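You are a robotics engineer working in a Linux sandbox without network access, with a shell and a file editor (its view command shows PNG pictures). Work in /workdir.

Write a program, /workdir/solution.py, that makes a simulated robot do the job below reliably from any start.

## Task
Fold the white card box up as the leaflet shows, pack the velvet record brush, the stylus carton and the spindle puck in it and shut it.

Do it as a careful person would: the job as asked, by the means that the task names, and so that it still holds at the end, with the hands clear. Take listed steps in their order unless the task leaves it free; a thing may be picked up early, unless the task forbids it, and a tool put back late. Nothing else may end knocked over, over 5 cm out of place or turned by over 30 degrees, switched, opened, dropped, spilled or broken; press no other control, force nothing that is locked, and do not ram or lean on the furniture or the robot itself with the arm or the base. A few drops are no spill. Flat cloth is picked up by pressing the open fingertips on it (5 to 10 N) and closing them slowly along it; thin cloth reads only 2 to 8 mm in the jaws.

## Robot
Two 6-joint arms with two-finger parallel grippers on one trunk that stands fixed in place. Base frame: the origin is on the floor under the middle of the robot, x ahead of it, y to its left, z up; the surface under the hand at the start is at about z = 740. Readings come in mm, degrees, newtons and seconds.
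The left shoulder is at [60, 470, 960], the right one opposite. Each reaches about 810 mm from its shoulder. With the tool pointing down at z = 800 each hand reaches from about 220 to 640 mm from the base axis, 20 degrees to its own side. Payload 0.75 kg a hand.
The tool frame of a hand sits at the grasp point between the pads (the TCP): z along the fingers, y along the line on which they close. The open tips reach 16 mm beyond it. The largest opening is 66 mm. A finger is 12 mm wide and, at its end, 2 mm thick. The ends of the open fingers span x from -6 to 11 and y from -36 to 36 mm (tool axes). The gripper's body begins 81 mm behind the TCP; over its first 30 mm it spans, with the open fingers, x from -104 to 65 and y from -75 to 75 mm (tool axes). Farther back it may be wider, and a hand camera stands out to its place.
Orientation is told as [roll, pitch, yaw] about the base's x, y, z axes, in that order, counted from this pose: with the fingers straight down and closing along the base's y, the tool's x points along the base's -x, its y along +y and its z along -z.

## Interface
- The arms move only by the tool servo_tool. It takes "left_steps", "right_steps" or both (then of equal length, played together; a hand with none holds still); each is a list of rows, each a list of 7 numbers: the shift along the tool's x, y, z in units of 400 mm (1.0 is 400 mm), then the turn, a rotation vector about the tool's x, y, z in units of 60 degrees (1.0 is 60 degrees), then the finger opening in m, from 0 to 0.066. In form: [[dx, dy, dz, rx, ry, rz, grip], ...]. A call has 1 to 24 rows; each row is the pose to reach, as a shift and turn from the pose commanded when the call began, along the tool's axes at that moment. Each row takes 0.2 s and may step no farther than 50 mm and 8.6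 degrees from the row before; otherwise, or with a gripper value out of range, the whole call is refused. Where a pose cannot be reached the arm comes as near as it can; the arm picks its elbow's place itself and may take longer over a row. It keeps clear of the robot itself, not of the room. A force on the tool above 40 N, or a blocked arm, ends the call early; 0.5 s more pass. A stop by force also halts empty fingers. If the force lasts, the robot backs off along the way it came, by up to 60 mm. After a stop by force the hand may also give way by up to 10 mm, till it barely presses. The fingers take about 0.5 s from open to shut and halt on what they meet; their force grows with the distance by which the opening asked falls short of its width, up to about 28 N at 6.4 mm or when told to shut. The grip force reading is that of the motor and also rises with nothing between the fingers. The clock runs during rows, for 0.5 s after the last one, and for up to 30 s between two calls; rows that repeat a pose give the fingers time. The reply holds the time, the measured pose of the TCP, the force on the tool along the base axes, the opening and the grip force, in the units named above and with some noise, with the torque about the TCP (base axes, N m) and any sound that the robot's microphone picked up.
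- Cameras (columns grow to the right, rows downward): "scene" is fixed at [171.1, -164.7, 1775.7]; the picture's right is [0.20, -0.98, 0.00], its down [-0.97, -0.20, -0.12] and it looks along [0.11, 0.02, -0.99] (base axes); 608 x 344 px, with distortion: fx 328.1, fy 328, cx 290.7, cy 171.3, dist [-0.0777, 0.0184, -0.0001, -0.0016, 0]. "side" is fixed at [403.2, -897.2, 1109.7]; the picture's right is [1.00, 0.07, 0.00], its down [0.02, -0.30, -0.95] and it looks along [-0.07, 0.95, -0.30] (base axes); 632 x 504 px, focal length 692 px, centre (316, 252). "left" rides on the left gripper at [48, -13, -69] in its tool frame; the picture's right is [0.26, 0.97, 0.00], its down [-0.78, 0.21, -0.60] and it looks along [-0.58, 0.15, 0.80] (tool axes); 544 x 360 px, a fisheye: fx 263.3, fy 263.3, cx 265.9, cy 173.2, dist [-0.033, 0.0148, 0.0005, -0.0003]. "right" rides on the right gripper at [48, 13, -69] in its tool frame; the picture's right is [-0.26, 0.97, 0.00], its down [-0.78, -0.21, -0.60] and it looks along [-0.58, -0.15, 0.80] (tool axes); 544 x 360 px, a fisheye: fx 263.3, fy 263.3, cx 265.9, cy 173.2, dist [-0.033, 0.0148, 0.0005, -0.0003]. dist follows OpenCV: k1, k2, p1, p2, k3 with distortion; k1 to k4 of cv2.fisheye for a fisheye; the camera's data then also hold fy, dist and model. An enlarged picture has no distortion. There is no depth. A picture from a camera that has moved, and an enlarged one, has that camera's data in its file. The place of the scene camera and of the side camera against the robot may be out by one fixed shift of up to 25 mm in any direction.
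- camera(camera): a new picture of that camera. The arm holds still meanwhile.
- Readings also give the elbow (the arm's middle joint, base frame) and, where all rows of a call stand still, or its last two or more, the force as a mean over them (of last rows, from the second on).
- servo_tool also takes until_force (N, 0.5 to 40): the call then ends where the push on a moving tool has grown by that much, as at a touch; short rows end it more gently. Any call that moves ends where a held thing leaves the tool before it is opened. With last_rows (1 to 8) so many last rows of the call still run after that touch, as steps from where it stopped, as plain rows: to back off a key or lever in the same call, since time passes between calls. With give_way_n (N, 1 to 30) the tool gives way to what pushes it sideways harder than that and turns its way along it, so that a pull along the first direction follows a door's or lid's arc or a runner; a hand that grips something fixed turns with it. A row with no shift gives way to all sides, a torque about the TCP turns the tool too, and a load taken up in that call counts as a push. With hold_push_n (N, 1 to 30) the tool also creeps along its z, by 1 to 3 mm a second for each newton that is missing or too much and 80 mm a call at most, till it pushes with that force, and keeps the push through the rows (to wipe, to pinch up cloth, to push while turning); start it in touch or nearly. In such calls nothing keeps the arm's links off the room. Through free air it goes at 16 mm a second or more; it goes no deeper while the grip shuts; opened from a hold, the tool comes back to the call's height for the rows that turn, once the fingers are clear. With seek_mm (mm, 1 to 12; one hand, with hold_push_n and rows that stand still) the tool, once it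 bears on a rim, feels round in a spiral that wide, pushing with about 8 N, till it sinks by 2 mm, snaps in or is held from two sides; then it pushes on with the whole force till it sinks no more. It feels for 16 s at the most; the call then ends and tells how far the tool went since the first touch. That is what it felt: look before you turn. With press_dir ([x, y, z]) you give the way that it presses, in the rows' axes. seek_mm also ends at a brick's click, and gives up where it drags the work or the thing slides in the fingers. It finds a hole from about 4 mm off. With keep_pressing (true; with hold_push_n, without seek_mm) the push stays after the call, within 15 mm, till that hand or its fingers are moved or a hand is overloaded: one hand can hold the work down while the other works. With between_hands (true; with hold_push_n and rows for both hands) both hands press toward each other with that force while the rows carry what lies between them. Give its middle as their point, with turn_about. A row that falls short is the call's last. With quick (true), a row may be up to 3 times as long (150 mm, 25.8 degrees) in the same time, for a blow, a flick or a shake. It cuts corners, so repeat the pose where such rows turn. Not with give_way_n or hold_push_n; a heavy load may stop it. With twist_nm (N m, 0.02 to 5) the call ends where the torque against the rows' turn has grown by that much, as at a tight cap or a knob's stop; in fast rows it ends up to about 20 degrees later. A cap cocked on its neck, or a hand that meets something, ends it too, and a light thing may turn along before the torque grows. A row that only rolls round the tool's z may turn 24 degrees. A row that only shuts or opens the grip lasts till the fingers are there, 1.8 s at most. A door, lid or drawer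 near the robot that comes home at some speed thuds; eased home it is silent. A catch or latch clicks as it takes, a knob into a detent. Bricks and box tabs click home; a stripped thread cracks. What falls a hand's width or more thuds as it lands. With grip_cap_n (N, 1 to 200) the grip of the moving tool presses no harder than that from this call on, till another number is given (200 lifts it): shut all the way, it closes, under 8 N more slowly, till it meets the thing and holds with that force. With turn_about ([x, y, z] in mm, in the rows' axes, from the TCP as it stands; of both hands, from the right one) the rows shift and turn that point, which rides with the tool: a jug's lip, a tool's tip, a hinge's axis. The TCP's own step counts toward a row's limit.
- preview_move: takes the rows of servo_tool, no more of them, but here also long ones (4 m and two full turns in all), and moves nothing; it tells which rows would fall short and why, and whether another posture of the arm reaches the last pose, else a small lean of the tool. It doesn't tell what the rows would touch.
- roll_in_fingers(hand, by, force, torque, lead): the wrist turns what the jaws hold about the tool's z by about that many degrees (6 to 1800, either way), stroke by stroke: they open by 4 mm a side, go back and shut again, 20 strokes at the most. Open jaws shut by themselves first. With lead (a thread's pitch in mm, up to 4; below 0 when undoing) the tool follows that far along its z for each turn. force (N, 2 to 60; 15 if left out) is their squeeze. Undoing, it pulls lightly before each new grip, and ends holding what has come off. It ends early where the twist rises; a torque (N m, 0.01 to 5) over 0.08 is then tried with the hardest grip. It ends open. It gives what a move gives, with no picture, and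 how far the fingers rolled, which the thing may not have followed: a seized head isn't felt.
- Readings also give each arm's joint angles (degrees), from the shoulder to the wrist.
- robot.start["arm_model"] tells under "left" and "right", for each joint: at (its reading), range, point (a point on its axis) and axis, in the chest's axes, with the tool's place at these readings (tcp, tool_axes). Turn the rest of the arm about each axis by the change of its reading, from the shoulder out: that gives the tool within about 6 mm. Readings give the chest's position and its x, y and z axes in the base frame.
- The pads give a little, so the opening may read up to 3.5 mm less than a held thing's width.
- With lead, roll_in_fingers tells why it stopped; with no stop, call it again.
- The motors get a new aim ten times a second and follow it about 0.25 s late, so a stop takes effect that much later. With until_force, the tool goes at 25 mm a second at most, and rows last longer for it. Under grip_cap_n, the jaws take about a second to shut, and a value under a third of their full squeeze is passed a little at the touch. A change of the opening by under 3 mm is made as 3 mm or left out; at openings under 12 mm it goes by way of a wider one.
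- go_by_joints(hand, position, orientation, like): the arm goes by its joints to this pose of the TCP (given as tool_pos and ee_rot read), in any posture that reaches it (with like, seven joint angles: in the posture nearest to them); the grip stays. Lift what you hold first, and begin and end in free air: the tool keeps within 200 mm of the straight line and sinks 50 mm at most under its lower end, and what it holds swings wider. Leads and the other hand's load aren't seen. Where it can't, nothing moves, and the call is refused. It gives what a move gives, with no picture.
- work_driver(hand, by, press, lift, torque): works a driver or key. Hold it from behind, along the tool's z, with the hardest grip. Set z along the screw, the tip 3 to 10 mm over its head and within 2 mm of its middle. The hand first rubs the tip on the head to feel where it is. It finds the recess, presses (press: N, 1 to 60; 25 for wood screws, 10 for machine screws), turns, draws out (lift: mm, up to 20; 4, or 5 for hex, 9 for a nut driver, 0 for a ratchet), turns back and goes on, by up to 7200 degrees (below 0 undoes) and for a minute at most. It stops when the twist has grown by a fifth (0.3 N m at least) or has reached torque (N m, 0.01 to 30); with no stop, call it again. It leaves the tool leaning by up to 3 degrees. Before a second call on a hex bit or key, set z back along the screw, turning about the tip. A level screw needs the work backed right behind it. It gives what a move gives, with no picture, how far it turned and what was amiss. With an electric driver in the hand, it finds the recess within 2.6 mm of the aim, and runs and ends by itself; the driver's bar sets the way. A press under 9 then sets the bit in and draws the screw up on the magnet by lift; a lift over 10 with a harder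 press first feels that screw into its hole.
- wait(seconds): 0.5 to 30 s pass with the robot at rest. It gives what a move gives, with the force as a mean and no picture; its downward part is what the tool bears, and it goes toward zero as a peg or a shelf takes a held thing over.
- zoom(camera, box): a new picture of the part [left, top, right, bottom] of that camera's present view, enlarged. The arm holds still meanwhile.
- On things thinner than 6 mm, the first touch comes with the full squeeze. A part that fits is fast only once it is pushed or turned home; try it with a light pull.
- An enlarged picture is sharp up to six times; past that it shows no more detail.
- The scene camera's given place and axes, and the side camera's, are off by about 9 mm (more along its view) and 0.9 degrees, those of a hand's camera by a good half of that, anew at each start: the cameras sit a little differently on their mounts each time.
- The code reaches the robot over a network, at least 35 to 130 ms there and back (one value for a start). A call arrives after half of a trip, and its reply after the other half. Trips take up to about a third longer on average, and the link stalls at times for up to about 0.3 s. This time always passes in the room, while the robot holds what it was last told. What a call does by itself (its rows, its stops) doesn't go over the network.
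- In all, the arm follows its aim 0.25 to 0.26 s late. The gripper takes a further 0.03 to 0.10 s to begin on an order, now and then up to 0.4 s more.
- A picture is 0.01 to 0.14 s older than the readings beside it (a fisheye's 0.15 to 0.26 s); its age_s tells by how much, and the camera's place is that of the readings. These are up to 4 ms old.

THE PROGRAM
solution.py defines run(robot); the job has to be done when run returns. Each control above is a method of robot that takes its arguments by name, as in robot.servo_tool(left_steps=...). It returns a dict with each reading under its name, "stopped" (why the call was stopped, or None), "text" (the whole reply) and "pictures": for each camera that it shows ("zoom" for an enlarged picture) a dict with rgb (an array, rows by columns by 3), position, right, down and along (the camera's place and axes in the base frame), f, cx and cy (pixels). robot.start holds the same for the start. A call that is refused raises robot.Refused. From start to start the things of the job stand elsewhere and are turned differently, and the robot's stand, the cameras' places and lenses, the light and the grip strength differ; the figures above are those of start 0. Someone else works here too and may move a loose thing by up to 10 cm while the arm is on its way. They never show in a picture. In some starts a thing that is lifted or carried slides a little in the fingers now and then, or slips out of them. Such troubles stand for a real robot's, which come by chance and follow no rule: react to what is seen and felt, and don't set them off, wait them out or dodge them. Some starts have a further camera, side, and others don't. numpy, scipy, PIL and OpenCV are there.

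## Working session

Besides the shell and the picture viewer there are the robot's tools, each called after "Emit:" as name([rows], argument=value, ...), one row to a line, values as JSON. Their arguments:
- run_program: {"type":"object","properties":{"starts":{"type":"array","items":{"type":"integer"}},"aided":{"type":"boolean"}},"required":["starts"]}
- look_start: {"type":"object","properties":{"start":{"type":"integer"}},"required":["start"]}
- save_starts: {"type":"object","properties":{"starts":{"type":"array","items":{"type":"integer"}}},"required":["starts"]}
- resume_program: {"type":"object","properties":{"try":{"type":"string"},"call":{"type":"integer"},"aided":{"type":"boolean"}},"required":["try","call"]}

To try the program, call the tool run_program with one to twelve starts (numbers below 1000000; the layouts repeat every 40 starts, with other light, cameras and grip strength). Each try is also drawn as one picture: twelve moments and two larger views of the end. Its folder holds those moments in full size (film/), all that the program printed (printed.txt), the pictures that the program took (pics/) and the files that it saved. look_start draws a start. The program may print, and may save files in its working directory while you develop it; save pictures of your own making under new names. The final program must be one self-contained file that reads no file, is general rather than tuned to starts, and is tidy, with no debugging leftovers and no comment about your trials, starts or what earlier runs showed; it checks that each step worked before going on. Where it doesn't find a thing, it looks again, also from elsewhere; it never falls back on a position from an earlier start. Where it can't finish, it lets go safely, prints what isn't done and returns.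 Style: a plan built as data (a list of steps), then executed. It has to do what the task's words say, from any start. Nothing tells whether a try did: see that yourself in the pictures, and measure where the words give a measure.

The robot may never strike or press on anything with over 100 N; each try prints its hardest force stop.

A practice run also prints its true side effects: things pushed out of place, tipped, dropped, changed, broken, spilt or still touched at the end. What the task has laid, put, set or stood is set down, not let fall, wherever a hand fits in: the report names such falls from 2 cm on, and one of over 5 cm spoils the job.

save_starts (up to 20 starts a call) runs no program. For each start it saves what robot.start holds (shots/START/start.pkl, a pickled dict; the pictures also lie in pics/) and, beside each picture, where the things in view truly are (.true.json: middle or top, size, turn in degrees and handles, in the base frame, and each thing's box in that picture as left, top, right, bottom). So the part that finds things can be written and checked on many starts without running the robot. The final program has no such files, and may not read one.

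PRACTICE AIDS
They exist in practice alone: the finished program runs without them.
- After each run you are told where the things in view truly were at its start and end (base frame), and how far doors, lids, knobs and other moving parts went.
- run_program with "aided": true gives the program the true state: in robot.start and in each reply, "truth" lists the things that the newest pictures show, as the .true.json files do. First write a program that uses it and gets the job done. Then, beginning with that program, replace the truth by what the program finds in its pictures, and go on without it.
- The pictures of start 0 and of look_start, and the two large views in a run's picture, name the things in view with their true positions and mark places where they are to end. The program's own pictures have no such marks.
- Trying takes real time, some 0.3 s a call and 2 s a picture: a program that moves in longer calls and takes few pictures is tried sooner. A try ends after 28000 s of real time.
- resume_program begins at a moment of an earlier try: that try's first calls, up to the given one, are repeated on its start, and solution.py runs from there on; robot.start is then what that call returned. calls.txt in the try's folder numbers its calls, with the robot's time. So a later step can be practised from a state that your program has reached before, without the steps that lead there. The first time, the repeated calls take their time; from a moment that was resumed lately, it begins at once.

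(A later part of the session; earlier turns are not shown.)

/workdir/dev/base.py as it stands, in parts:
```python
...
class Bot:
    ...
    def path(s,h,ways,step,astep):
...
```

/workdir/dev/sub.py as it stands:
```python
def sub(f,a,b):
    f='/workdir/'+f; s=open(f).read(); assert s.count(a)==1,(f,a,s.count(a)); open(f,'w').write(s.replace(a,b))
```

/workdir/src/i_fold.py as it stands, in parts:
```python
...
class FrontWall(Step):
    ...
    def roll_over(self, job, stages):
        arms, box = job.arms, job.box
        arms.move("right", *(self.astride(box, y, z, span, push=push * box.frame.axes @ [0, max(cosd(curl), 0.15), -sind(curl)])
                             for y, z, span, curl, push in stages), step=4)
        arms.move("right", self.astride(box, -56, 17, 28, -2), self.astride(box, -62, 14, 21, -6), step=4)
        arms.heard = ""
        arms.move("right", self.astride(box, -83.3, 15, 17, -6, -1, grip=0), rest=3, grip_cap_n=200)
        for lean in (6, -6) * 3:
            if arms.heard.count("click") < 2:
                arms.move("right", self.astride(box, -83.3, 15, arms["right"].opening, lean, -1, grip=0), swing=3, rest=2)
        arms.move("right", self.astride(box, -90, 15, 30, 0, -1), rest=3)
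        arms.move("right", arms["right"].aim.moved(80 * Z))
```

```bash
cd /workdir && cat src/j_lid.py src/k_plan.py; cat mk.sh lg.sh; cat dev/dbg.py dev/go.py
```

```text
# ---------------------------------------------------------------- the back wall and the lid

LID_RANGES = [{"back wall": (0, 93), "lid": (0, 99)}]
LID_OPEN, LID_DOWN = [{"back wall": (24, 60), "lid": (6, 57)}], [{"back wall": (78, 93), "lid": (66, 99)}]


def hook(box):
    """The right hand hooked over the front wall's top, where it keeps the box from sliding or tipping."""
    return Aim(box.frame(0, -76, WALL_TOP), box.frame.axes @ Rx(48) @ DOWN, 14, 1)


def unhook(job):
    axes = job.box.frame.axes
    job.let_go("right", shifts=(axes @ [0, -10, 8], axes @ [0, -55, 20]))


def lid_point(box, wall, lid, radius, x=0.0):
    """Where a finger's end lies on the lid's outside, at some radius from its crease."""
    return box.folded({"back wall": wall, "lid": lid}).panel("lid")(radius, -x, -CARD / 2) + 1.2 * box.frame.axes[:, 1]


def behind_lid(box, wall, lid, radius, lean=48, span=0.0):
    """The left hand behind the lid: under its far end as long as that lies flatter than the finger's back."""
    face, length = 115 - lean, PANELS["lid"].length
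    point = lid_point(box, wall, lid, radius)
    if wall + lid < face:
        point = lid_point(box, wall, lid, length) - (length - radius) * box.frame.axes @ [0, cosd(face), sind(face)]
    return Aim(np.maximum(point, [-np.inf, -np.inf, TABLE + 4]), box.frame.axes @ Rx(-lean) @ DOWN, span, -1)


class BackWall(Step):
    """Bend the back wall and the lid up from behind. Let go, they sink half way back and leave the box open."""

    title = "fold the back wall and the lid up"
    station = MAIN_STATION
    ranges = LID_RANGES
    RISE = [(6, 24, 129), (13, 32, 130), (20, 42, 132), (26, 52, 135), (24, 54, 70)]    # wall, lid, finger's radius
    PUSH = [(wall, max(68 - wall, 0), -6) for wall in (8, 18, 30, 42, 55, 68, 82, 98)]

    def poses(self, box):
        aims = [behind_lid(box, 0, 0, 154).moved(45 * Y), behind_lid(box, *self.PUSH[-1])]
        return [("left", aim) for aim in aims] + [("right", hook(box))] + Shut().poses(box)

    def done(self, job):
        return job.box.angle["back wall"] > 28

    def do(self, job):
        arms = job.arms
        job.watch("left")
        hold_down(job, "right", hook, 12, flat=False)
        job.look("left")
        if job.box.angle["back wall"] + job.box.angle["lid"] < 9:
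            self.lift_end(job)
            job.watch("left")
            job.look("left", ranges=[{"back wall": (0, 9), "lid": (0, 27)}])
        box = job.box
        back = box.frame.axes[:, 1]
        under = behind_lid(box, box.angle["back wall"], box.angle["lid"], 127)
        job.travel("left", under.moved(30 * back))
        rise = [stage for stage in self.RISE if sum(stage[:2]) > min(box.angle["back wall"] + box.angle["lid"], 75)]
        push = [behind_lid(box, *stage) for stage in self.PUSH]
        arms.move("left", under, *(behind_lid(box, *stage) for stage in rise), push[0].moved(9 * back), step=12)
        arms.move("left", *push, step=6, rest=10)
        arms.move("left", *push[:2:-1], push[3].moved(110 * back + 10 * Z), step=12)
        unhook(job)
        job.watch(*HANDS)
        job.look(*HANDS, ranges=LID_OPEN)

    @staticmethod
    def lift_end(job):
        arms, box = job.arms, job.box
        back, under = box.frame.axes[:, 1], behind_lid(box, 0, 0, 154)
        job.travel("left", under.moved(45 * back))
        arms.settle("left")
        arms.move("left", under.moved(2 * back), step=6)
        arms.move("left", *(behind_lid(box, 0, lid, 154) for lid in (5, 10, 20, 30, 42)), behind_lid(box, 6, 48, 154), step=8)
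        arms.move("left", *(behind_lid(box, 0, lid, 154) for lid in (42, 30, 20)),
                  behind_lid(box, 0, 20, 154).moved(25 * back), step=10)


@dataclass
class Pack(Step):
    index: int
    station = MAIN_STATION

    @property
    def title(self):
        return f"pack the {make_items()[self.index].name}"

    def poses(self, box):
        return Shut().poses(box)

    def done(self, job):
        item = job.items[self.index]
        return item.place is not None and self.clearance(job, item.place) > 1

    def clearance(self, job, place):
        """How far the item, at a place, keeps inside the walls and the flap's way, and off what has been packed."""
        item = job.items[self.index]
        inside = ([85, 72] - abs(job.box.frame.local(item.outline(place))[:, :2])).min()
        return min([inside] + [item.gap(packed, place) for packed in job.items[:self.index]])

    def do(self, job):
        item = job.items[self.index]
        job.watch(*HANDS)
        job.look(*HANDS)
        box = job.box
        shifts = sorted(product(range(-18, 19, 6), (0, -4, 4, 12, 24, 48, 72)), key=np.linalg.norm)
        targets = [(*box.frame(*np.add(item.berth[:2], shift), 0)[:2], box.place[2] + item.berth[2]) for shift in shifts]
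        try:
            move_item(job, item, [target for target in targets if self.clearance(job, target) > 6], CARD)
        except NoGrip:
            if item.level:
                drag(job, item, targets[0])
            else:
                park(job, item, [box.place])


class Shut(Step):
    """The left hand brings the lid over, the right one bends the flap in behind the front wall."""

    title = "shut the lid"
    station = MAIN_STATION
    ranges = LID_RANGES
    TUCK = [(22, 70, 2), (22, 85, 3), (22, 100, 3.5), (21, 112, 4), (17, 110, 4), (13.5, 106, 4)]   # gape, flap, push

    @staticmethod
    def on_flap(box, gape, flap, push=0.0):
        point = box.folded({"back wall": 90, "lid": 90 - gape, "flap": flap}).panel("flap")(30, 0, -CARD / 2)
        axes = box.frame.axes
        return Aim(point - 1.2 * axes[:, 1], axes @ Rx(35) @ DOWN, finger=1,
                   push=push * axes @ [0, sind(flap - gape), -cosd(flap - gape)])

    @staticmethod
    def flush(box):
        """One finger on the front wall's top, the other on the lid."""
        return Aim(box.frame(0, -78, WALL_TOP), box.frame.axes @ DOWN, 20, -1)

    def poses(self, box):
        left = [behind_lid(box, wall, lid, 48, 42, 60) for wall, lid in ((41, 28), (90, 63))]
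        right = [hook(box), self.on_flap(box, 22, 55), self.flush(box), Aim(box.frame(0, 0, 70), DOWN, 30)]
        return [("left", aim) for aim in left] + [("right", aim) for aim in right]

    def done(self, job):
        return job.box.gape < 5 and job.box.angle["back wall"] > 82

    def do(self, job):
        job.watch(*HANDS)
        job.look(*HANDS)
        if job.box.gape > 14:
            self.bring_over(job)
            self.tuck(job)
            job.watch(*HANDS)
            job.look(*HANDS, ranges=LID_DOWN)
        if 2.5 < job.box.gape <= 14:
            job.press("right", self.flush(job.box), 10, flat=False)
            job.let_go("right")
            job.watch("right")
            job.look(*HANDS, ranges=LID_DOWN)

    @staticmethod
    def bring_over(job):
        arms = job.arms
        hold_down(job, "right", hook, 12, flat=False)
        job.look("left")
        box = job.box

        def behind(wall, lid, radius=48):
            return replace(behind_lid(box, wall, lid, radius, 42, 60), point=lid_point(box, wall, lid, radius))

        touch = behind(box.angle["back wall"], box.angle["lid"], 30)
        job.travel("left", touch.moved(box.frame.axes @ [0, 110, 10]))
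        arms.move("left", touch, step=12)
        stages = [(wall, max(lid, box.angle["lid"] + 5), radius)
                  for wall, lid, radius in ((60, 28, 31), (75, 32, 33), (89, 40, 36), (90, 48, 43), (90, 55, 48))]
        arms.move("left", *(behind(*stage) for stage in stages), step=6)
        unhook(job)
        arms.move("left", behind(90, 63), step=4)
        job.tracker.expect("back wall", 89, 3)
        job.tracker.expect("lid", 63, 5)
        job.watch("right")
        job.look("right", ranges=[{"lid": (45, 80)}])

    def tuck(self, job):
        arms, box = job.arms, job.box
        tip = arms["left"].now(arms["left"].aim).point
        radius, x = box.panel("lid").local(tip)[0] + 1, box.frame.local(tip)[0]
        y, z = box.frame.local(lid_point(box, 90, 69, radius))[1:]
        span = np.hypot(83.3 - y, z - 42)

        def on_lid(gape, ahead=0.0, down=2.0, play=0.0):
            """One finger on the lid, the other behind the back wall."""
            point = lid_point(box, 90, 90 - gape, radius, x)
            lean = np.degrees(np.arccos(min((83.3 + play - box.frame.local(point)[1]) / span, 1)))
            return Aim(point, box.frame.axes @ Rx(-lean) @ DOWN, span, -1, push=box.frame.axes @ [0, -ahead, -down])

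        arms.move("left", on_lid(21), step=3, swing=2)
        job.look("right", ranges=[{"lid": (55, 82)}])
        box = job.box
        back = box.frame.axes[:, 1]
        touch = self.on_flap(box, box.gape, box.angle["flap"])
        job.travel("right", touch.moved(-25 * back + 5 * Z))
        arms.settle("right")
        arms.move("right", touch, step=5)
        for gape, flap, push in self.TUCK:
            arms.move_both({"left": [on_lid(gape, push, 2 + 0.6 * push)], "right": [self.on_flap(box, gape, flap, push)]}, 4, rest=2)
        off = self.on_flap(box, *self.TUCK[-1][:2]).moved(-14 * back + 2 * Z)
        arms.move_both({"left": [on_lid(12, 1, 5)], "right": [off]}, 4, rest=2)
        arms.move("right", off.moved(-30 * back + 30 * Z))
        for gape, down in ((8, 6), (6, 6)):
            arms.move("left", on_lid(gape, 1, down, 1.5), step=4, swing=2)
        arms.move("left", arms["left"].aim.moved(6 * Z + 2 * back, push=np.zeros(3)), step=2)
        arms.move("left", arms["left"].aim.moved(60 * Z + 30 * back), step=10)


# ---------------------------------------------------------------- the plan

PLAN = [
    Survey(),
    Calibrate("left"),
    Calibrate("right"),
    MakeRoom(),
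    Pinch("right side", rest=86, bend=138, squeeze=158, along=45, station=SIDE_STATION),
    Pinch("left side", rest=86, bend=138, squeeze=158, flip=-1, along=-58, station=SIDE_STATION),
    Ear("right front ear", rest=82, bend=158),
    Ear("left front ear", rest=82, bend=158),
    Ear("right back ear", rest=91, bend=167),
    Ear("left back ear", rest=91, bend=167),
    Curl("inner wall", rest=6, bend=60, flip=-1, along=-5),
    FrontWall(),
    Pinch("right wing", rest=86, bend=165, squeeze=163, deep=31),
    Pinch("left wing", rest=86, bend=165, squeeze=163, deep=31, flip=-1),
    Pinch("flap", rest=50, bend=103),
    BackWall(),
    Pack(0),
    Pack(1),
    Pack(2),
    Shut(),
]
TRIES = 6


def carry_out(job, step):
    """Try a step until it is seen to be done. After a try that fails, let go and find the box again."""
    for attempt in range(TRIES):
        try:
            if attempt:
                job.recover()
                if len(job.calibrated) == len(HANDS):
                    job.look_again(step.ranges)
            if not step.done(job):
                if step.station:
                    bring(job, step)
                step.do(job)
            if step.done(job):
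                return True
        except (Trouble, job.robot.Refused) as trouble:
            print(f"While trying to {step.title}: {trouble}")
    return False


def run(robot):
    job = Job(robot)
    job.recover()
    for number, step in enumerate(PLAN):
        if not carry_out(job, step):
            print("Not done: " + "; ".join(later.title for later in PLAN[number:]) + ".")
            break
    else:
        print("The box is folded, packed and shut.")
    with suppress(Trouble, robot.Refused):
        job.recover()
        job.go_home()
#!/bin/bash
# usage: [CP=runs/NNN*/cp_x.pkl] [LAST=5] mk.sh go  -> dev build
cd /workdir; cat src/*.py dev/dbg.py $(for n in "$@"; do echo dev/$n.py; done) > solution.py
echo "LAST=${LAST:-99}; STALE=${STALE:-0}" >> solution.py
if [ -n "$CP" ]; then f=$(ls $CP | tail -1); echo "STATE='$(base64 -w0 $f)'" >> solution.py; python3 -c "import pickle;print('$f call',pickle.load(open('$f','rb'))['n'])"; else echo "STATE=None" >> solution.py; fi
python3 -m py_compile solution.py
#!/bin/bash
# lg.sh RUN [step-from [step-to]]  -> log; B=1 brief (no move lines)
cd /workdir; f=$(ls -d runs/$1* | tail -1)/log.txt
awk -v a=${2:-0} -v b=${3:-99} '/^#### [0-9]/{s=$2} s>=a&&s<=b' $f | { [ -n "$B" ] && grep -v '^  [0-9]' || cat; } | sed -E 's/\[ +/[/g; s/ +/ /g; s/:[0-9]+//g' | cut -c1-${W:-170}

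# ======== DEV ========
import builtins, pickle, json, time, io, sys, base64, zlib
np.set_printoptions(precision=1,suppress=True,linewidth=200)
def print(*a,**k):
    with open('log.txt','a') as f: builtins.print(*a,**k,file=f)
SHORT={'right side':'RS','left side':'LS','right front ear':'RFE','left front ear':'LFE','right back ear':'RBE','left back ear':'LBE','front wall':'FW','wall top':'WT','inner wall':'IW','back wall':'BW','lid':'LID','right lid wing':'RW','left lid wing':'LW','lid flap':'FL'}
LONG={'RW':'right wing','LW':'left wing','FL':'flap',**{v:k for k,v in SHORT.items() if v not in('RW','LW','FL')}}
ABBR={v:k for k,v in LONG.items()}
TRUTH={}; SHOWN={}; G=dict(job=None,t=0,rec=[],keep=True)
def tru(r):
    for t in r.get('truth',[]):
        n=t['name'].replace('white card box ','')
        if n in SHORT: TRUTH[SHORT[n]]=t['now']
        elif n=='white card box': TRUTH['box']=tuple(int(v) for v in (*t['centre'],t['yaw'],t['tilt']))
        elif 'centre' in t: TRUTH[n.split()[-1]]=tuple(int(v) for v in (*t['centre'],t['yaw'],t['tilt']))
def news():
    new={k:v for k,v in TRUTH.items() if (max(abs(np.subtract(v,SHOWN.get(k,0)))[:3])>1 if isinstance(v,tuple) else abs(v-SHOWN.get(k,0))>.9)}
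    SHOWN.update(new); return ' '.join(f'{k}={v}'.replace(' ','') for k,v in new.items())
def caller():
    f=sys._getframe(2); o=[]
    while f and f.f_code.co_name not in('run','carry_out'):
        if f.f_code.co_name not in('play','move','move_both','fly','stay','g','w','<listcomp>','dev_play','split_play'): o.append(f'{f.f_code.co_name}:{f.f_lineno}')
        f=f.f_back
    return '<'.join(o[:2])
class Counted:
    def __init__(s,robot,n=0): s.r=robot; s.n=n; s.start=robot.start; s.Refused=robot.Refused
    def __getattr__(s,k):
        if k in('r','n'): raise AttributeError(k)
        f=getattr(s.r,k)
        def g(**kw):
            out=f(**kw); s.n+=1; tru(out); G['t']=out.get('time_s',G['t'])
            for key in out:
                if key=='heard' or 'out of reach' in key or (key=='stopped' and out[key]): print('!!',key,str(out[key])[:200])
            return out
        return g
_play=Arms.play
def dev_play(s,paths,*a,**k):
    try: _play(s,paths,*a,**k)
    finally:
        F=G['job'].box.frame
        for h in paths:
            m=s[h]; n=m.now(m.aim); print(f"  {s.robot.n} {caller()} {h[0]}",F.local(n.point),'e',F.axes.T@(n.point-m.aim.point),'F',(F.axes.T@m.force).round().astype(int),f'o{m.opening}/{m.squeeze}',news())
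Arms.play=dev_play
_match=Job.match
def dev_match(s,views,ranges,searches,*a):
    if G['keep']: G['rec'].append(dict(n=s.robot.n,state=s.tracker.state.copy(),doubt=s.tracker.doubt.copy(),views=[(v.camera,v.lens,v.q) for v in views],args=(ranges,searches,*a),truth=dict(TRUTH)))
    ok=_match(s,views,ranges,searches,*a); b=s.box; T=s.tracker
    o=f"* {s.robot.n} {caller()} {'+'.join(v.camera[0] for v in views)} {'ok' if ok else 'FAIL'} {G['fit']} at {b.place}"
    if 'box' in TRUTH: o+=f" d{b.place-np.array(TRUTH['box'])[[0,1,3]]}"
    for n in CREASES:
        t=TRUTH.get(ABBR[n],b.angle[n])
        if any(n in g for g in ranges) or abs(t-b.angle[n])>2: o+=f" {ABBR[n]}={b.angle[n]:.0f}({t-b.angle[n]:+.0f}~{T.spread(n)[0]:.1f})"
    print(o); return ok
Job.match=dev_match
_fit=Tracker.fit
def dev_fit(s,*a):
    p,ok=_fit(s,*a); G['fit']=f'{ok.sum()}/{len(ok)}'; return p,ok
Tracker.fit=dev_fit
class Pk(pickle.Pickler):
    def persistent_id(s,o):
        if isinstance(o,Counted): return 'robot'
        n=getattr(o,'__name__',None)
        if isinstance(n,str) and globals().get(n) is o: return n
def checkpoint(job,name):
    b=io.BytesIO(); room=job.room
    if room: room.chart.rgb=room.chart.points=room.chart.pale=room.chart.seen=None; room.gap=room.gap.round()
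    Pk(b).dump((job,dict(TRUTH))); open(f'cp_{name}.pkl','wb').write(pickle.dumps(dict(n=job.robot.n,z=zlib.compress(b.getvalue()))))
def start(robot):
    tru(robot.start)
    if STATE is None: job=Job(Counted(robot))
    else:
        st=pickle.loads(base64.b64decode(STATE)); r=Counted(robot,st['n'])
        class Un(pickle.Unpickler):
            def persistent_load(s,k): return r if k=='robot' else globals()[k]
        job,t=Un(io.BytesIO(zlib.decompress(st['z']))).load(); TRUTH.update(t); tru(robot.start); news()
    G['job']=job; return job
_notice=notice
def notice(job,item,view,*a):
    ok=_notice(job,item,view,*a); t=TRUTH.get(item.name.split()[-1]); p=item.place
    print(f"+ {job.robot.n} {caller()} {view.camera[0]} {item.name.split()[-1]}",(p,item.level,t and np.r_[p[:2]-t[:2],wrap(p[2]-t[3],180)]) if ok else 'not seen'); return ok
_best=best_station
_slide=slide
def slide(job,target): print('> slide',job.box.place,'->',target); _slide(job,target)
_cg=choose_grip
def choose_grip(*a):
    t=time.time(); g,tg=_cg(*a); print('> grip',g.item.name,g.turned,g.roll,g.pitch,g.item.place,'->',tg,f'{time.time()-t:.1f}s'); return g,tg
def dump(): pickle.dump(G['rec'],open('rec.pkl','wb'))
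import traceback
def run(robot):
    job=start(robot); first=G.get('first',0)
    try:
        if STATE is None: job.recover()
        elif STALE:
            job.arms.take(robot.start); job.robot.n=STALE
            for m in job.arms.arm.values(): m.aim=m.now(); m.halted(); m.rebase()
            job.recover(); job.look_again(PLAN[job.next].ranges)
        for i,step in enumerate(PLAN):
            if i<getattr(job,'next',0): continue
            if i>LAST: break
            print(f'#### {i} {step.title} call {job.robot.n} t={G["t"]}')
            ok=carry_out(job,step)
            if not ok: print('#### FAILED',i); break
            job.next=i+1; checkpoint(job,str(i))
        else:
            job.recover(); job.go_home(); job.arms.wait(5); job.shoot('scene'); print('#### ALL DONE',news(),TRUTH)
    except Exception: print(traceback.format_exc()[-1500:])
    finally: dump()
```

```bash
cd /workdir && cat dev/split.py; W=200 ./lg.sh 078_start9 11 11 | head -70
```

```text
# split long plays of named callers into short calls, to see the truth on the way
_p2=Arms.play
def split_play(s,paths,rest=1,*a,**k):
    f=sys._getframe(1); names=[]
    while f: names.append(f.f_code.co_name); f=f.f_back
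    n=max(map(len,paths.values()))
    if len(paths)>1 or n<=SPLIT or 'travel' in names or 'let_go' in names: return _p2(s,paths,rest,*a,**k)
    (h,p),=paths.items()
    for i in range(0,n,SPLIT): _p2(s,{h:p[i:i+SPLIT]},rest if i+SPLIT>=n else 0,*a,**k)
Arms.play=split_play
SPLIT=3
#### 11 roll the front wall over the ears call 357 t=818.8
 358 travel<watch r [-5.9 -268.9 150.2] e [-0.7 1. 0.2] F [10 7 -3] o65.6/0.1 
 360 travel<hover l [0.1 39.6 118.2] e [0.1 -0.4 -1.8] F [-7 6 2] o66.0/0.1 
* 362 look<approach l+r ok 367/394 at [405.3 10.4 1. ] d[-3.7 1.4 0. ] WT=-3(+3~2.6) IW=10(-3~2.9)
 363 travel<press l [-2.2 39.8 7.9] e [-2.2 -0.2 -1.1] F [-6 5 5] o0.0/25.5 
 364 press<hold_down l [-0.3 38.3 3.2] e [-0.3 -1.7 0.2] F [4 -3 22] o0.0/26.1 
* 365 look<do r ok 208/237 at [406.4 9.5 1. ] d[-3.6 1.5 0. ] WT=-3(+3~2.6) IW=10(-3~3.0)
 366 travel<lift r [0.3 -203.6 6.1] e [0.3 0.3 0.1] F [-4 -2 5] o0.0/26.0 
 368 lift<do r [2.4 -80.3 75.7] e [2.4 -2. 0.9] F [-9 -13 2] o0.0/26.4 FW=51.3 WT=15.0 IW=80.9
 369 lift<do r [1.6 -77.8 75.6] e [1.6 0.4 0.8] F [11 10 -3] o50.4/0.5 FW=33.3 WT=7.5 IW=58.7
 370 roll_over<do r [1.2 -52.1 24. ] e [1.2 -1.1 -0. ] F [1 -2 6] o34.6/0.7 FW=26.5 WT=12.0 RFE=88.9 IW=149.8
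 371 roll_over<do r [-0.7 -62.4 14.2] e [-0.7 -0.4 0.2] F [-9 -12 2] o20.6/0.1 FW=19.3 WT=3.9 RFE=88.0 IW=79.1
 372 roll_over<do r [-1. -75.4 13.9] e [-1. 7.9 -1.1] F [9 11 -5] o0.0/25.4 
 373 roll_over<do r [-0.1 -84.3 15.4] e [-0.1 -1. 0.4] F [11 12 -5] o0.0/26.2 
 374 roll_over<do r [0.2 -84.1 14.7] e [0.2 -0.8 -0.3] F [-10 -13 1] o0.0/25.7 
 375 roll_over<do r [0.4 -83. 15.3] e [0.4 0.3 0.3] F [11 12 -4] o0.0/25.7 
 376 roll_over<do r [0.3 -83.8 14.8] e [0.3 -0.5 -0.2] F [-10 -13 2] o0.0/25.9 
 377 roll_over<do r [0.1 -83.4 14.7] e [0.1 -0.1 -0.3] F [11 12 -5] o0.0/25.1 
 378 roll_over<do r [-0.1 -83.2 15.3] e [-0.1 0.1 0.3] F [-10 -11 2] o0.0/26.1 
 379 roll_over<do r [-0.2 -89.1 15.5] e [-0.2 0.9 0.5] F [11 13 -5] o29.8/0.1 
 380 roll_over<do r [0.5 -90.7 94.9] e [0.5 -0.7 -0.1] F [0 -1 -6] o29.8/0.0 
 381 let_go<do l [-1.5 39.6 29. ] e [-0.1 0.3 0.8] F [7 -6 -6] o0.0/26.0 
While trying to roll the front wall over the ears: the tabs have not clicked home
 382 withdraw<recover l [-1.7 56.3 99.9] e [-0.2 0.7 -0.1] F [1 -1 -5] o0.0/26.2 
 383 withdraw<recover r [2.7 -76.6 100.4] e [1.4 -0.5 0.4] F [1 2 -6] o41.8/0.0 
 384 travel<watch l [4.9 309.5 243.7] e [-0.6 -0.5 -1.3] F [9 -4 0] o66.0/0.1 
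 386 travel<watch r [-3.6 -269.9 148.9] e [1.2 0.1 -1.1] F [10 7 -1] o66.0/0.1 
* 388 look<look_again l+r ok 578/661 at [406.5 9.7 1.4] d[-3.5 1.7 0.4] FW=15(+5~0.6) WT=39(-35~2.6) IW=47(+32~2.5)
 390 travel<hover l [-0. 40.4 119.9] e [-0. 0.4 -0.1] F [-5 7 2] o66.0/0.0 
* 392 look<approach l+r ok 403/448 at [406.7 9.6 1.3] d[-3.3 1.6 0.3] FW=15(+5~0.5) WT=38(-34~2.5) IW=48(+31~2.4)
 393 travel<press l [-1. 40.1 7.5] e [-1. 0.1 -1.5] F [-6 5 5] o0.0/25.2 
 394 press<hold_down l [-0.7 39.6 3.1] e [-0.7 -0.4 0.1] F [3 -2 22] o0.0/24.3 
* 395 look<do r ok 251/300 at [406.7 9.3 1.4] d[-3.3 1.3 0.4] FW=15(+4~0.7) WT=37(-33~2.5) IW=49(+30~2.4)
 396 travel<push_up r [0.3 -165.2 47.1] e [0.3 -0. -0.1] F [2 1 4] o66.0/0.1 
 397 push_up<do r [0.3 -90.5 40.3] e [0.3 -4.6 -3.1] F [-8 -10 4] o66.0/0.1 FW=79.5
 398 push_up<do r [0.9 -88. 43.9] e [0.9 -2.1 0.4] F [-10 -13 3] o46.8/0.4 FW=84.8 WT=6.6 RFE=89.1 IW=107.1
 399 roll_over<do r [0.2 -51.3 25.9] e [0.2 -0.3 1.9] F [3 3 5] o34.0/0.1 FW=89.6 WT=9.3 LS=87.6 IW=132.0 LFE=89.6
 400 roll_over<do r [0.2 -61.1 22.6] e [0.2 0.9 8.6] F [-13 -17 11] o22.6/12.1 FW=90.5 WT=25.2
 401 roll_over<do r [0.5 -83.5 24.8] e [0.5 -0.2 9.8] F [2 5 5] o14.8/21.8 WT=41.1 RFE=90.0 LS=88.6 IW=127.3
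 402 roll_over<do r [0.4 -82.4 24.5] e [0.4 0.9 9.5] F [4 5 6] o10.0/26.6 RS=88.9 WT=51.5 IW=124.1
 403 roll_over<do r [0.7 -83. 24.3] e [0.7 0.3 9.3] F [-15 -18 13] o8.8/23.4 WT=59.1 IW=120.4
 404 roll_over<do r [0.8 -82.2 22.4] e [0.8 1.1 7.4] F [0 2 -3] o9.0/23.4 
 405 roll_over<do r [0.8 -83. 23.1] e [0.8 0.3 8.1] F [-13 -18 10] o8.8/22.9 IW=119.5
 406 roll_over<do r [0.9 -82.4 20.8] e [0.9 0.9 5.8] F [10 11 -1] o9.0/22.7 
 407 roll_over<do r [1. -82.8 21.4] e [1. 0.5 6.4] F [-13 -15 8] o8.8/22.8 WT=60.2
 408 roll_over<do r [-1.3 -87.6 16.2] e [-1.3 2.4 1.2] F [11 15 -5] o30.2/0.6 FW=88.7 WT=44.1 IW=113.2
 409 roll_over<do r [0.2 -89.1 95.7] e [0.2 0.9 0.7] F [-1 -1 -6] o29.8/0.1 FW=52.1 WT=33.3 RFE=88.0 IW=79.8 LFE=88.6
 410 let_go<do l [-0.2 40.5 28.1] e [0.5 0.6 0.1] F [6 -5 -6] o0.0/25.5 
While trying to roll the front wall over the ears: the tabs have not clicked home
 411 withdraw<recover l [0.2 57.3 99.9] e [0.4 0.8 -0.1] F [-1 0 -6] o0.0/25.3 
 412 withdraw<recover r [1.3 -74.2 100.6] e [0.4 0.4 0.6] F [4 3 -5] o41.8/0.1 
 413 travel<watch l [7.7 310.1 244. ] e [0.2 0.2 -1. ] F [7 -4 -1] o66.0/0.1 
 415 travel<watch r [-6.3 -269.6 150.6] e [0.2 0.4 0.6] F [9 7 -1] o66.0/0.1 
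* 417 look<look_again l+r ok 479/548 at [407. 11.3 1.7] d[-4. 2.3 -0.3] FW=59(-7~1.8) WT=56(-23~2.8) IW=50(+30~2.8)
 418 travel<watch r [-6.9 -269.3 151.2] e [1.2 0.5 1.2] F [-8 -6 -1] o66.0/0.0 
 420 travel<hover l [0.1 40.2 119.8] e [0.1 0.2 -0.2] F [-5 5 2] o66.0/0.1 
* 422 look<approach l+r ok 283/316 at [407.1 8.9 1.6] d[-3.9 -0.1 -0.4] FW=55(-3~1.4) WT=56(-22~2.8) IW=53(+27~2.9)
 423 travel<press l [-0.2 41. 9.2] e [-0.2 1. 0.2] F [-6 6 4] o0.0/25.9 
 424 press<hold_down l [0.3 39.9 2.8] e [0.3 -0.1 -0.2] F [5 -3 23] o0.0/25.5 
* 425 look<do r ok 123/151 at [407.1 9.2 1.7] d[-3.9 0.2 -0.3] WT=56(-23~3.0) IW=53(+26~3.2)
 426 travel<push_up r [1.2 -152. 72.3] e [1.2 -0.4 0.9] F [2 0 4] o66.0/0.0 
 427 push_up<do r [1.3 -87.6 41.9] e [1.3 -1.7 -1.5] F [-9 -9 4] o66.0/0.4 FW=83.1 RFE=89.1
 428 push_up<do r [1.1 -89.2 43.1] e [1.1 -3.4 -0.4] F [-9 -12 1] o46.6/0.3 IW=84.1
 429 roll_over<do r [-1.8 -52.5 21.9] e [-1.8 -1.5 -2.1] F [-3 -4 4] o34.2/0.0 FW=87.4 WT=40.2 IW=108.3
 430 roll_over<do r [1. -62.8 15.7] e [1. -0.8 1.7] F [-9 -14 6] o20.6/4.2 FW=90.5 WT=44.0 RFE=90.3 IW=120.3 LFE=90.3
 431 roll_over<do r [1.5 -82.5 17.4] e [1.5 0.8 2.4] F [8 9 -1] o8.8/32.6 WT=57.5 IW=121.8
 432 roll_over<do r [1.2 -81.7 16.2] e [1.2 1.6 1.2] F [13 15 -7] o8.8/33.2 
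 433 roll_over<do r [0.1 -82.8 16.7] e [0.1 0.5 1.7] F [-12 -13 4] o8.6/32.6 WT=60.2 LS=89.5 IW=119.4
 434 roll_over<do r [0.1 -82.1 15.2] e [0.1 1.2 0.2] F [11 14 -5] o8.8/33.0 WT=58.8 IW=120.6
 435 roll_over<do r [0.3 -83. 15.8] e [0.3 0.3 0.8] F [-12 -14 4] o8.6/32.9 WT=60.5 IW=119.1
```

```bash
cd /workdir && for s in 0 2 12; do echo == $s; W=200 ./lg.sh 078_start$s 11 11 | head -30; done; ls runs | tail -30
```

```text
== 0
#### 11 roll the front wall over the ears call 357 t=799.8
 358 travel<watch r [-7.3 -269.3 149.8] e [-0.1 0.6 -0.2] F [9 5 -3] o65.8/0.1 
 360 travel<hover l [0.2 39.7 120.6] e [0.2 -0.3 0.6] F [-8 7 2] o66.0/0.1 
* 362 look<approach l+r ok 364/403 at [407.9 -8.9 1.6] d[1.9 0.1 -0.4]
 363 travel<press l [-1.7 39.7 8. ] e [-1.7 -0.3 -1. ] F [-8 7 5] o0.0/22.3 
 364 press<hold_down l [-1.3 39.3 3.4] e [-1.3 -0.7 0.4] F [1 -1 27] o0.0/22.0 
* 365 look<do r ok 211/255 at [408.4 -9.4 1.5] d[2.4 -0.4 -0.5]
 366 travel<lift r [-0.5 -204.1 4.5] e [-0.5 -0.6 -1.5] F [-7 -2 6] o0.0/22.0 
 368 lift<do r [1.9 -81.4 74.9] e [1.9 -3.1 0.1] F [-10 -11 1] o0.0/22.0 FW=85.8 WT=5.9 IW=25.8 LFE=89.1
 369 lift<do r [1.7 -78.7 77.3] e [1.7 -0.4 2.5] F [10 9 -2] o50.2/0.0 RFE=89.5 FW=88.7 WT=4.8 IW=24.5
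 370 roll_over<do r [0.5 -49.5 27.2] e [0.5 1.5 3.2] F [1 1 7] o34.0/1.3 RS=90.0 FW=90.5 LS=90.2 WT=97.1 IW=40.4 LFE=91.7
 371 roll_over<do r [2.2 -60.9 20.8] e [2.2 1.1 6.8] F [-13 -16 9] o23.4/10.0 IW=60.0 LFE=90.7
 372 roll_over<do r [2.1 -84.1 23.2] e [2.1 -0.8 8.2] F [7 7 0] o22.2/24.9 WT=93.3 IW=65.8
 373 roll_over<do r [2.5 -83.1 22.5] e [2.5 0.2 7.5] F [3 -1 3] o11.0/26.9 FW=89.6 WT=70.1 IW=105.1 LFE=89.6
 374 roll_over<do r [2.6 -83.4 22.8] e [2.6 -0.1 7.8] F [-8 -11 12] o8.8/27.8 FW=90.5 WT=71.6 IW=108.5
 375 roll_over<do r [2.9 -82.8 20.9] e [2.9 0.5 5.9] F [11 11 -2] o9.0/28.2 IW=109.4
!! heard click, click
 376 roll_over<do r [2.8 -83.6 21.1] e [2.8 -0.3 6.1] F [-10 -15 9] o8.8/27.9 WT=80.0 IW=100.5
 377 roll_over<do r [-0.8 -90.1 15.4] e [-0.8 -0.1 0.4] F [11 12 -4] o29.8/0.0 FW=89.6 IW=99.5
 378 roll_over<do r [-0.1 -91. 95. ] e [-0.1 -1. -0. ] F [0 -1 -8] o29.8/0.2 
 379 let_go<do l [-0.4 40.2 26.8] e [1.3 0.3 -1.5] F [8 -7 -7] o0.0/22.0 
 381 travel<watch l [7.3 309.9 243.6] e [-1.1 0.1 -1.4] F [8 -4 0] o65.6/0.0 
 383 travel<watch r [-7.2 -270.2 149.4] e [0.1 -0.3 -0.6] F [10 6 -1] o66.0/0.0 
* 385 look<do l+r ok 456/492 at [409.2 -8.9 1.7] d[2.2 0.1 -0.3]
== 2
#### 11 roll the front wall over the ears call 335 t=786.9
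 336 travel<watch r [-7.7 -270.9 150.1] e [-0.8 -1. 0.1] F [10 7 -1] o66.0/0.1 
 338 travel<hover l [0.3 40. 119.9] e [0.3 0. -0.1] F [-5 7 3] o65.8/0.0 
* 340 look<approach l+r ok 373/403 at [412.1 7.4 0.8] d[4.1 6.4 0.8] WT=-2(+2~2.6) IW=8(-3~3.0)
 341 travel<press l [-1.2 39. 9.1] e [-1.2 -1. 0.1] F [-7 6 4] o0.0/24.4 
 342 press<hold_down l [-0.4 39.4 2.9] e [-0.4 -0.6 -0.1] F [3 -3 23] o0.0/24.0 
* 343 look<do r ok 218/255 at [412.1 7.3 0.8] d[4.1 6.3 0.8] WT=-2(+2~2.6) IW=8(-3~3.0)
 344 travel<lift r [-0.8 -204.3 5.3] e [-0.8 -0.3 -0.7] F [-8 -2 5] o0.0/21.8 
 346 lift<do r [1.8 -80.4 74.9] e [1.8 -2.1 0.2] F [-10 -11 1] o0.0/22.2 IW=22.4 WT=11.2 LFE=89.2 FW=85.2
 347 lift<do r [0.3 -78.6 76. ] e [0.3 -0.3 1.2] F [10 10 -2] o49.8/0.1 IW=21.2 WT=10.0 FW=87.6
!! stopped stopped in row 20 (right hand): the held thing left the tool; the commanded pose is now the measured one
 349 roll_over<do r [-0.3 -51.5 25. ] e [-0.3 -0.5 1. ] F [0 0 5] o33.2/2.4 IW=44.0 WT=97.0 LS=90.0 FW=88.6 RS=90.0
 350 roll_over<do r [1.9 -61.4 20.4] e [1.9 0.6 6.4] F [-14 -18 8] o23.0/10.2 IW=61.2 FW=90.0
 351 roll_over<do r [1.6 -83.6 22.8] e [1.6 -0.3 7.8] F [8 8 0] o19.2/25.7 IW=80.2 WT=83.3 LFE=90.2 RFE=90.3
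 352 roll_over<do r [2. -82.7 22.2] e [2. 0.6 7.2] F [6 4 4] o9.0/31.1 IW=109.6 WT=70.4
!! heard click, click
 353 roll_over<do r [2.4 -83.8 22.5] e [2.4 -0.5 7.5] F [-11 -15 8] o9.0/31.5 IW=100.4 WT=80.0
 354 roll_over<do r [-0.1 -89.1 17.1] e [-0.1 0.9 2.1] F [11 12 -4] o30.0/0.0 IW=99.1
 355 roll_over<do r [-0.1 -88.8 97.6] e [-0.1 1.2 2.6] F [-2 0 -5] o30.0/0.0 
 356 let_go<do l [0.1 39.4 27.3] e [0.5 -0.1 -0.6] F [6 -6 -5] o0.0/24.0 
 358 travel<watch l [2.6 310.9 244.1] e [0.2 0.9 -0.9] F [10 -4 1] o66.0/0.1 
 361 travel<watch r [-5.6 -269.7 149.8] e [0.4 0.3 -0.2] F [11 7 -1] o66.0/0.0 
* 363 look<do l+r ok 458/491 at [412.2 7.4 1.1] d[3.2 5.4 0.1]
== 12
#### 11 roll the front wall over the ears call 389 t=881.1
 390 travel<watch r [-7.1 -269.9 150.6] e [0.4 -0. 0.6] F [9 7 -2] o65.5/0.1 
 392 travel<hover l [0.1 38.9 121.2] e [0.1 -1.1 1.2] F [-6 6 2] o66.0/0.0 
* 394 look<approach l+r ok 368/400 at [409.9 11.9 1.5] d[0.9 1.9 0.5] WT=-2(+2~2.6) IW=10(-3~2.9)
 395 travel<press l [-1.1 39.9 7.8] e [-1.1 -0.1 -1.2] F [-6 6 5] o0.0/25.1 
 396 press<hold_down l [-0.4 38.9 3.7] e [-0.4 -1.1 0.7] F [7 -6 21] o0.0/25.9 box=(410,9,741,1,0)
* 397 look<do r ok 221/247 at [411.6 10.5 1.5] d[1.6 1.5 0.5] WT=-2(+2~2.5) IW=10(-3~3.0)
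 398 travel<lift r [-0.3 -204.5 5.6] e [-0.3 -0.7 -0.4] F [-7 -2 5] o0.0/23.0 
 400 lift<do r [0.7 -77.7 75.1] e [0.7 0.6 0.3] F [-10 -10 0] o0.0/22.9 
 401 lift<do r [-0.3 -78.8 73.7] e [-0.3 -0.5 -1.1] F [6 5 -4] o49.7/0.1 
 402 roll_over<do r [-1.4 -51.2 22.5] e [-1.4 -0.2 -1.5] F [2 2 4] o33.6/0.0 
 403 roll_over<do r [-0.3 -61.5 13.8] e [-0.3 0.5 -0.2] F [-10 -12 3] o20.6/0.1 
 404 roll_over<do r [-1.4 -74.3 13.1] e [-1.4 9. -1.9] F [12 15 -5] o0.0/25.8 
 405 roll_over<do r [0.1 -83.6 14.2] e [0.1 -0.3 -0.8] F [11 12 -5] o0.0/25.5 
 406 roll_over<do r [0.9 -82.9 15. ] e [0.9 0.4 -0. ] F [-11 -13 2] o0.0/26.2 
 407 roll_over<do r [0.1 -83.7 14.3] e [0.1 -0.4 -0.7] F [12 10 -5] o0.0/25.8 
 408 roll_over<do r [-0.6 -83.4 14.6] e [-0.6 -0.1 -0.4] F [-12 -12 2] o0.0/26.0 
 409 roll_over<do r [0.3 -84.3 14.5] e [0.3 -1. -0.5] F [11 11 -4] o0.0/25.7 
 410 roll_over<do r [0. -82.9 14.6] e [0. 0.4 -0.4] F [-10 -11 2] o0.0/25.8 
 411 roll_over<do r [-0.2 -90.1 13.3] e [-0.2 -0.1 -1.7] F [12 11 -6] o30.5/0.1 
 412 roll_over<do r [0.1 -89.6 94.8] e [0.1 0.4 -0.2] F [-1 -1 -6] o30.5/0.0 
 413 let_go<do l [-1.6 41.5 27.6] e [0.5 1.1 -1. ] F [9 -8 -7] o0.0/25.3 
While trying to roll the front wall over the ears: the tabs have not clicked home
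 414 withdraw<recover l [-1.5 59.3 99.3] e [0.3 1.8 -0.7] F [1 0 -7] o0.0/25.0 
 415 withdraw<recover r [2.3 -73.9 100.9] e [1.1 0.6 0.9] F [6 7 -3] o42.5/0.1 
 416 travel<watch l [6.4 311.4 245.5] e [0. 1.4 0.5] F [11 -5 0] o66.0/0.0 
 418 travel<watch r [-8.5 -268.6 149.5] e [0. 1.3 -0.5] F [11 7 -2] o66.0/0.0 
* 420 look<look_again l+r ok 550/593 at [410.8 11.7 1.7] d[1.8 2.7 0.7] FW=1(-1~1.2) WT=-1(+1~3.1) IW=8(-0~3.1)
 421 travel<watch r [-8.1 -269.8 153.5] e [0.7 0.1 3.5] F [-6 -4 -3] o66.0/0.1 
 423 travel<hover l [-0.7 39.2 120.2] e [-0.7 -0.8 0.2] F [-7 7 2] o66.0/0.1 
061_start8
062_start1
062_start3
062_start6
063_start0
063_start2
063_start3
063_start4
063_start5
063_start7
064_start7
065_start7
066_start7
067_start7
068_start7
069_start0
069_start2
069_start5
070_start2
071_start0
072_start2
073_start2
074_start2
075_start2
076_start2
077_start2
078_start0
078_start12
078_start2
078_start9
```

```bash
cd /workdir && cp -r src bak/src_078 && cat dev/sub.py && python3 - <<'E'
import sys; sys.path.insert(0,'dev')
from sub import sub
sub('src/i_fold.py','''        for lean in (6, -6) * 3:
''','''        for lean in (6, -6, 6, -10, 4, -14, 2, -18, 0, -22):
''')
E
STALE=410 CP='runs/078_start9/cp_10.pkl' LAST=11 ./mk.sh go; sed -i 's/^TRIES = 6/TRIES = 2/' solution.py; grep -n "TRIES =" solution.py; tail -3 runs/078_start9/calls.txt; sed -n 408,412p runs/078_start9/calls.txt | cut -c1-150
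```

```text
def sub(f,a,b):
    f='/workdir/'+f; s=open(f).read(); assert s.count(a)==1,(f,a,s.count(a)); open(f,'w').write(s.replace(a,b))
runs/078_start9/cp_10.pkl call 357
2247:TRIES = 2
529 1350.9 s servo_tool
530 1352.5 s servo_tool
531 1354.5 s servo_tool
408 966.9 s servo_tool
409 968.6 s servo_tool
410 970.6 s servo_tool
411 972.8 s servo_tool
412 974.5 s servo_tool
```

Emit:
resume_program(try="078_start9", call=410, aided=true)

```text
start 9: the program ran to its end; ended at 1168 s after 60 calls; force stops 0; side effects: care box is still touched; care box front is still touched; care box inner is still touched; picture: runs/079_start9/film.png
truly, at the start (base frame, mm): white card box middle [270.0, 11.0, 741.0], turned -1.0 degrees; velvet record brush middle [241.0, -269.0, 750.0], turned 113.0 degrees; white card box inside top [270.0, 13.0, 743.0], turned -1.0 degrees; stylus carton middle [418.0, -183.0, 749.0], turned -77.0 degrees; spindle puck middle [356.0, -360.0, 748.0], turned -156.0 degrees; white card box front wall middle [268.0, -97.0, 741.0], turned to -0.0 degrees (shut 90.0, open 0.0); white card box right side middle [383.0, 10.0, 741.0], turned to -0.0 degrees (shut 90.0, open 0.0); white card box wall top middle [268.0, -127.0, 741.0], turned to -0.0 degrees (shut 90.0, open 0.0); white card box right front ear middle [381.0, -98.0, 741.0], turned to -0.0 degrees (shut 90.0, open 0.0); white card box back wall middle [271.0, 119.0, 741.0], turned to -0.0 degrees (shut 90.0, open 0.0); white card box left side middle [156.0, 13.0, 741.0], turned to -0.0 degrees (shut 90.0, open 0.0); white card box inner wall middle [267.0, -156.0, 741.0], turned to -0.0 degrees (shut 90.0, open 0.0); white card box right back ear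 middle [384.0, 117.0, 741.0], turned to 0.0 degrees (shut 90.0, open 0.0); white card box left front ear middle [155.0, -95.0, 741.0], turned to -0.0 degrees (shut 90.0, open 0.0); white card box left back ear middle [158.0, 120.0, 741.0], turned to 0.0 degrees (shut 90.0, open 0.0); white card box lid middle [272.0, 222.0, 741.0], turned to 0.0 degrees (shut 90.0, open 0.0)
truly, at the end (base frame, mm): white card box middle [409.0, 21.0, 741.0], turned 2.0 degrees; velvet record brush middle [275.0, -363.0, 750.0], turned 89.0 degrees; white card box inside top [409.0, 22.0, 743.0], turned 2.0 degrees; stylus carton middle [514.0, -267.0, 749.0], turned -91.0 degrees; spindle puck middle [356.0, -360.0, 748.0], turned -156.0 degrees; white card box inner wall middle [412.0, -55.0, 772.0], turned to 120.5 degrees (shut 90.0, open 0.0); white card box front wall middle [412.0, -61.0, 768.0], turned to 90.5 degrees (shut 90.0, open 0.0); white card box wall top middle [412.0, -57.0, 796.0], turned to 59.0 degrees (shut 90.0, open 0.0); white card box right front ear middle [469.0, -55.0, 768.0], turned to 90.0 degrees (shut 90.0, open 0.0); white card box left front ear middle [355.0, -60.0, 768.0], turned to 90.0 degrees (shut 90.0, open 0.0); white card box right back ear middle [463.0, 100.0, 768.0], turned to 92.9 degrees (shut 90.0, open 0.0); white card box back wall middle [404.0, 129.0, 741.0], turned to 0.0 degrees (shut 90.0, open 0.0); white card box left back ear middle [348.0, 95.0, 768.0], turned to 92.9 degrees (shut 90.0, open 0.0); white card box right side middle [495.0, 24.0, 768.0], turned to 89.7 degrees (shut 90.0, open 0.0); white card box left side middle [322.0, 17.0, 768.0], turned to 89.6 degrees (shut 90.0, open 0.0); white card box lid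 middle [400.0, 232.0, 742.0], turned to 0.0 degrees (shut 90.0, open 0.0)
truly, parts that move: white card box front wall turns from 90 (shut) to 0 (open) degrees: -0 at the start, -0.1 to 90.6 on the way, 90.5 at the end; white card box right side turns from 90 (shut) to 0 (open) degrees: -0 at the start, -0 to 157.7 on the way, 89.7 at the end; white card box wall top turns from 90 (shut) to 0 (open) degrees: -0 at the start, -0.1 to 60.7 on the way, 59 at the end; white card box right front ear turns from 90 (shut) to 0 (open) degrees: -0 at the start, -69.8 to 159 on the way, 90 at the end; white card box back wall turns from 90 (shut) to 0 (open) degrees: -0 at the start, -0.2 to 1.1 on the way, 0 at the end; white card box left side turns from 90 (shut) to 0 (open) degrees: -0 at the start, -0 to 150.4 on the way, 89.6 at the end; white card box inner wall turns from 90 (shut) to 0 (open) degrees: -0 at the start, -0 to 149.8 on the way, 120.5 at the end; white card box right back ear turns from 90 (shut) to 0 (open) degrees: 0 at the start, -69.7 to 168.1 on the way, 92.9 at the end
```

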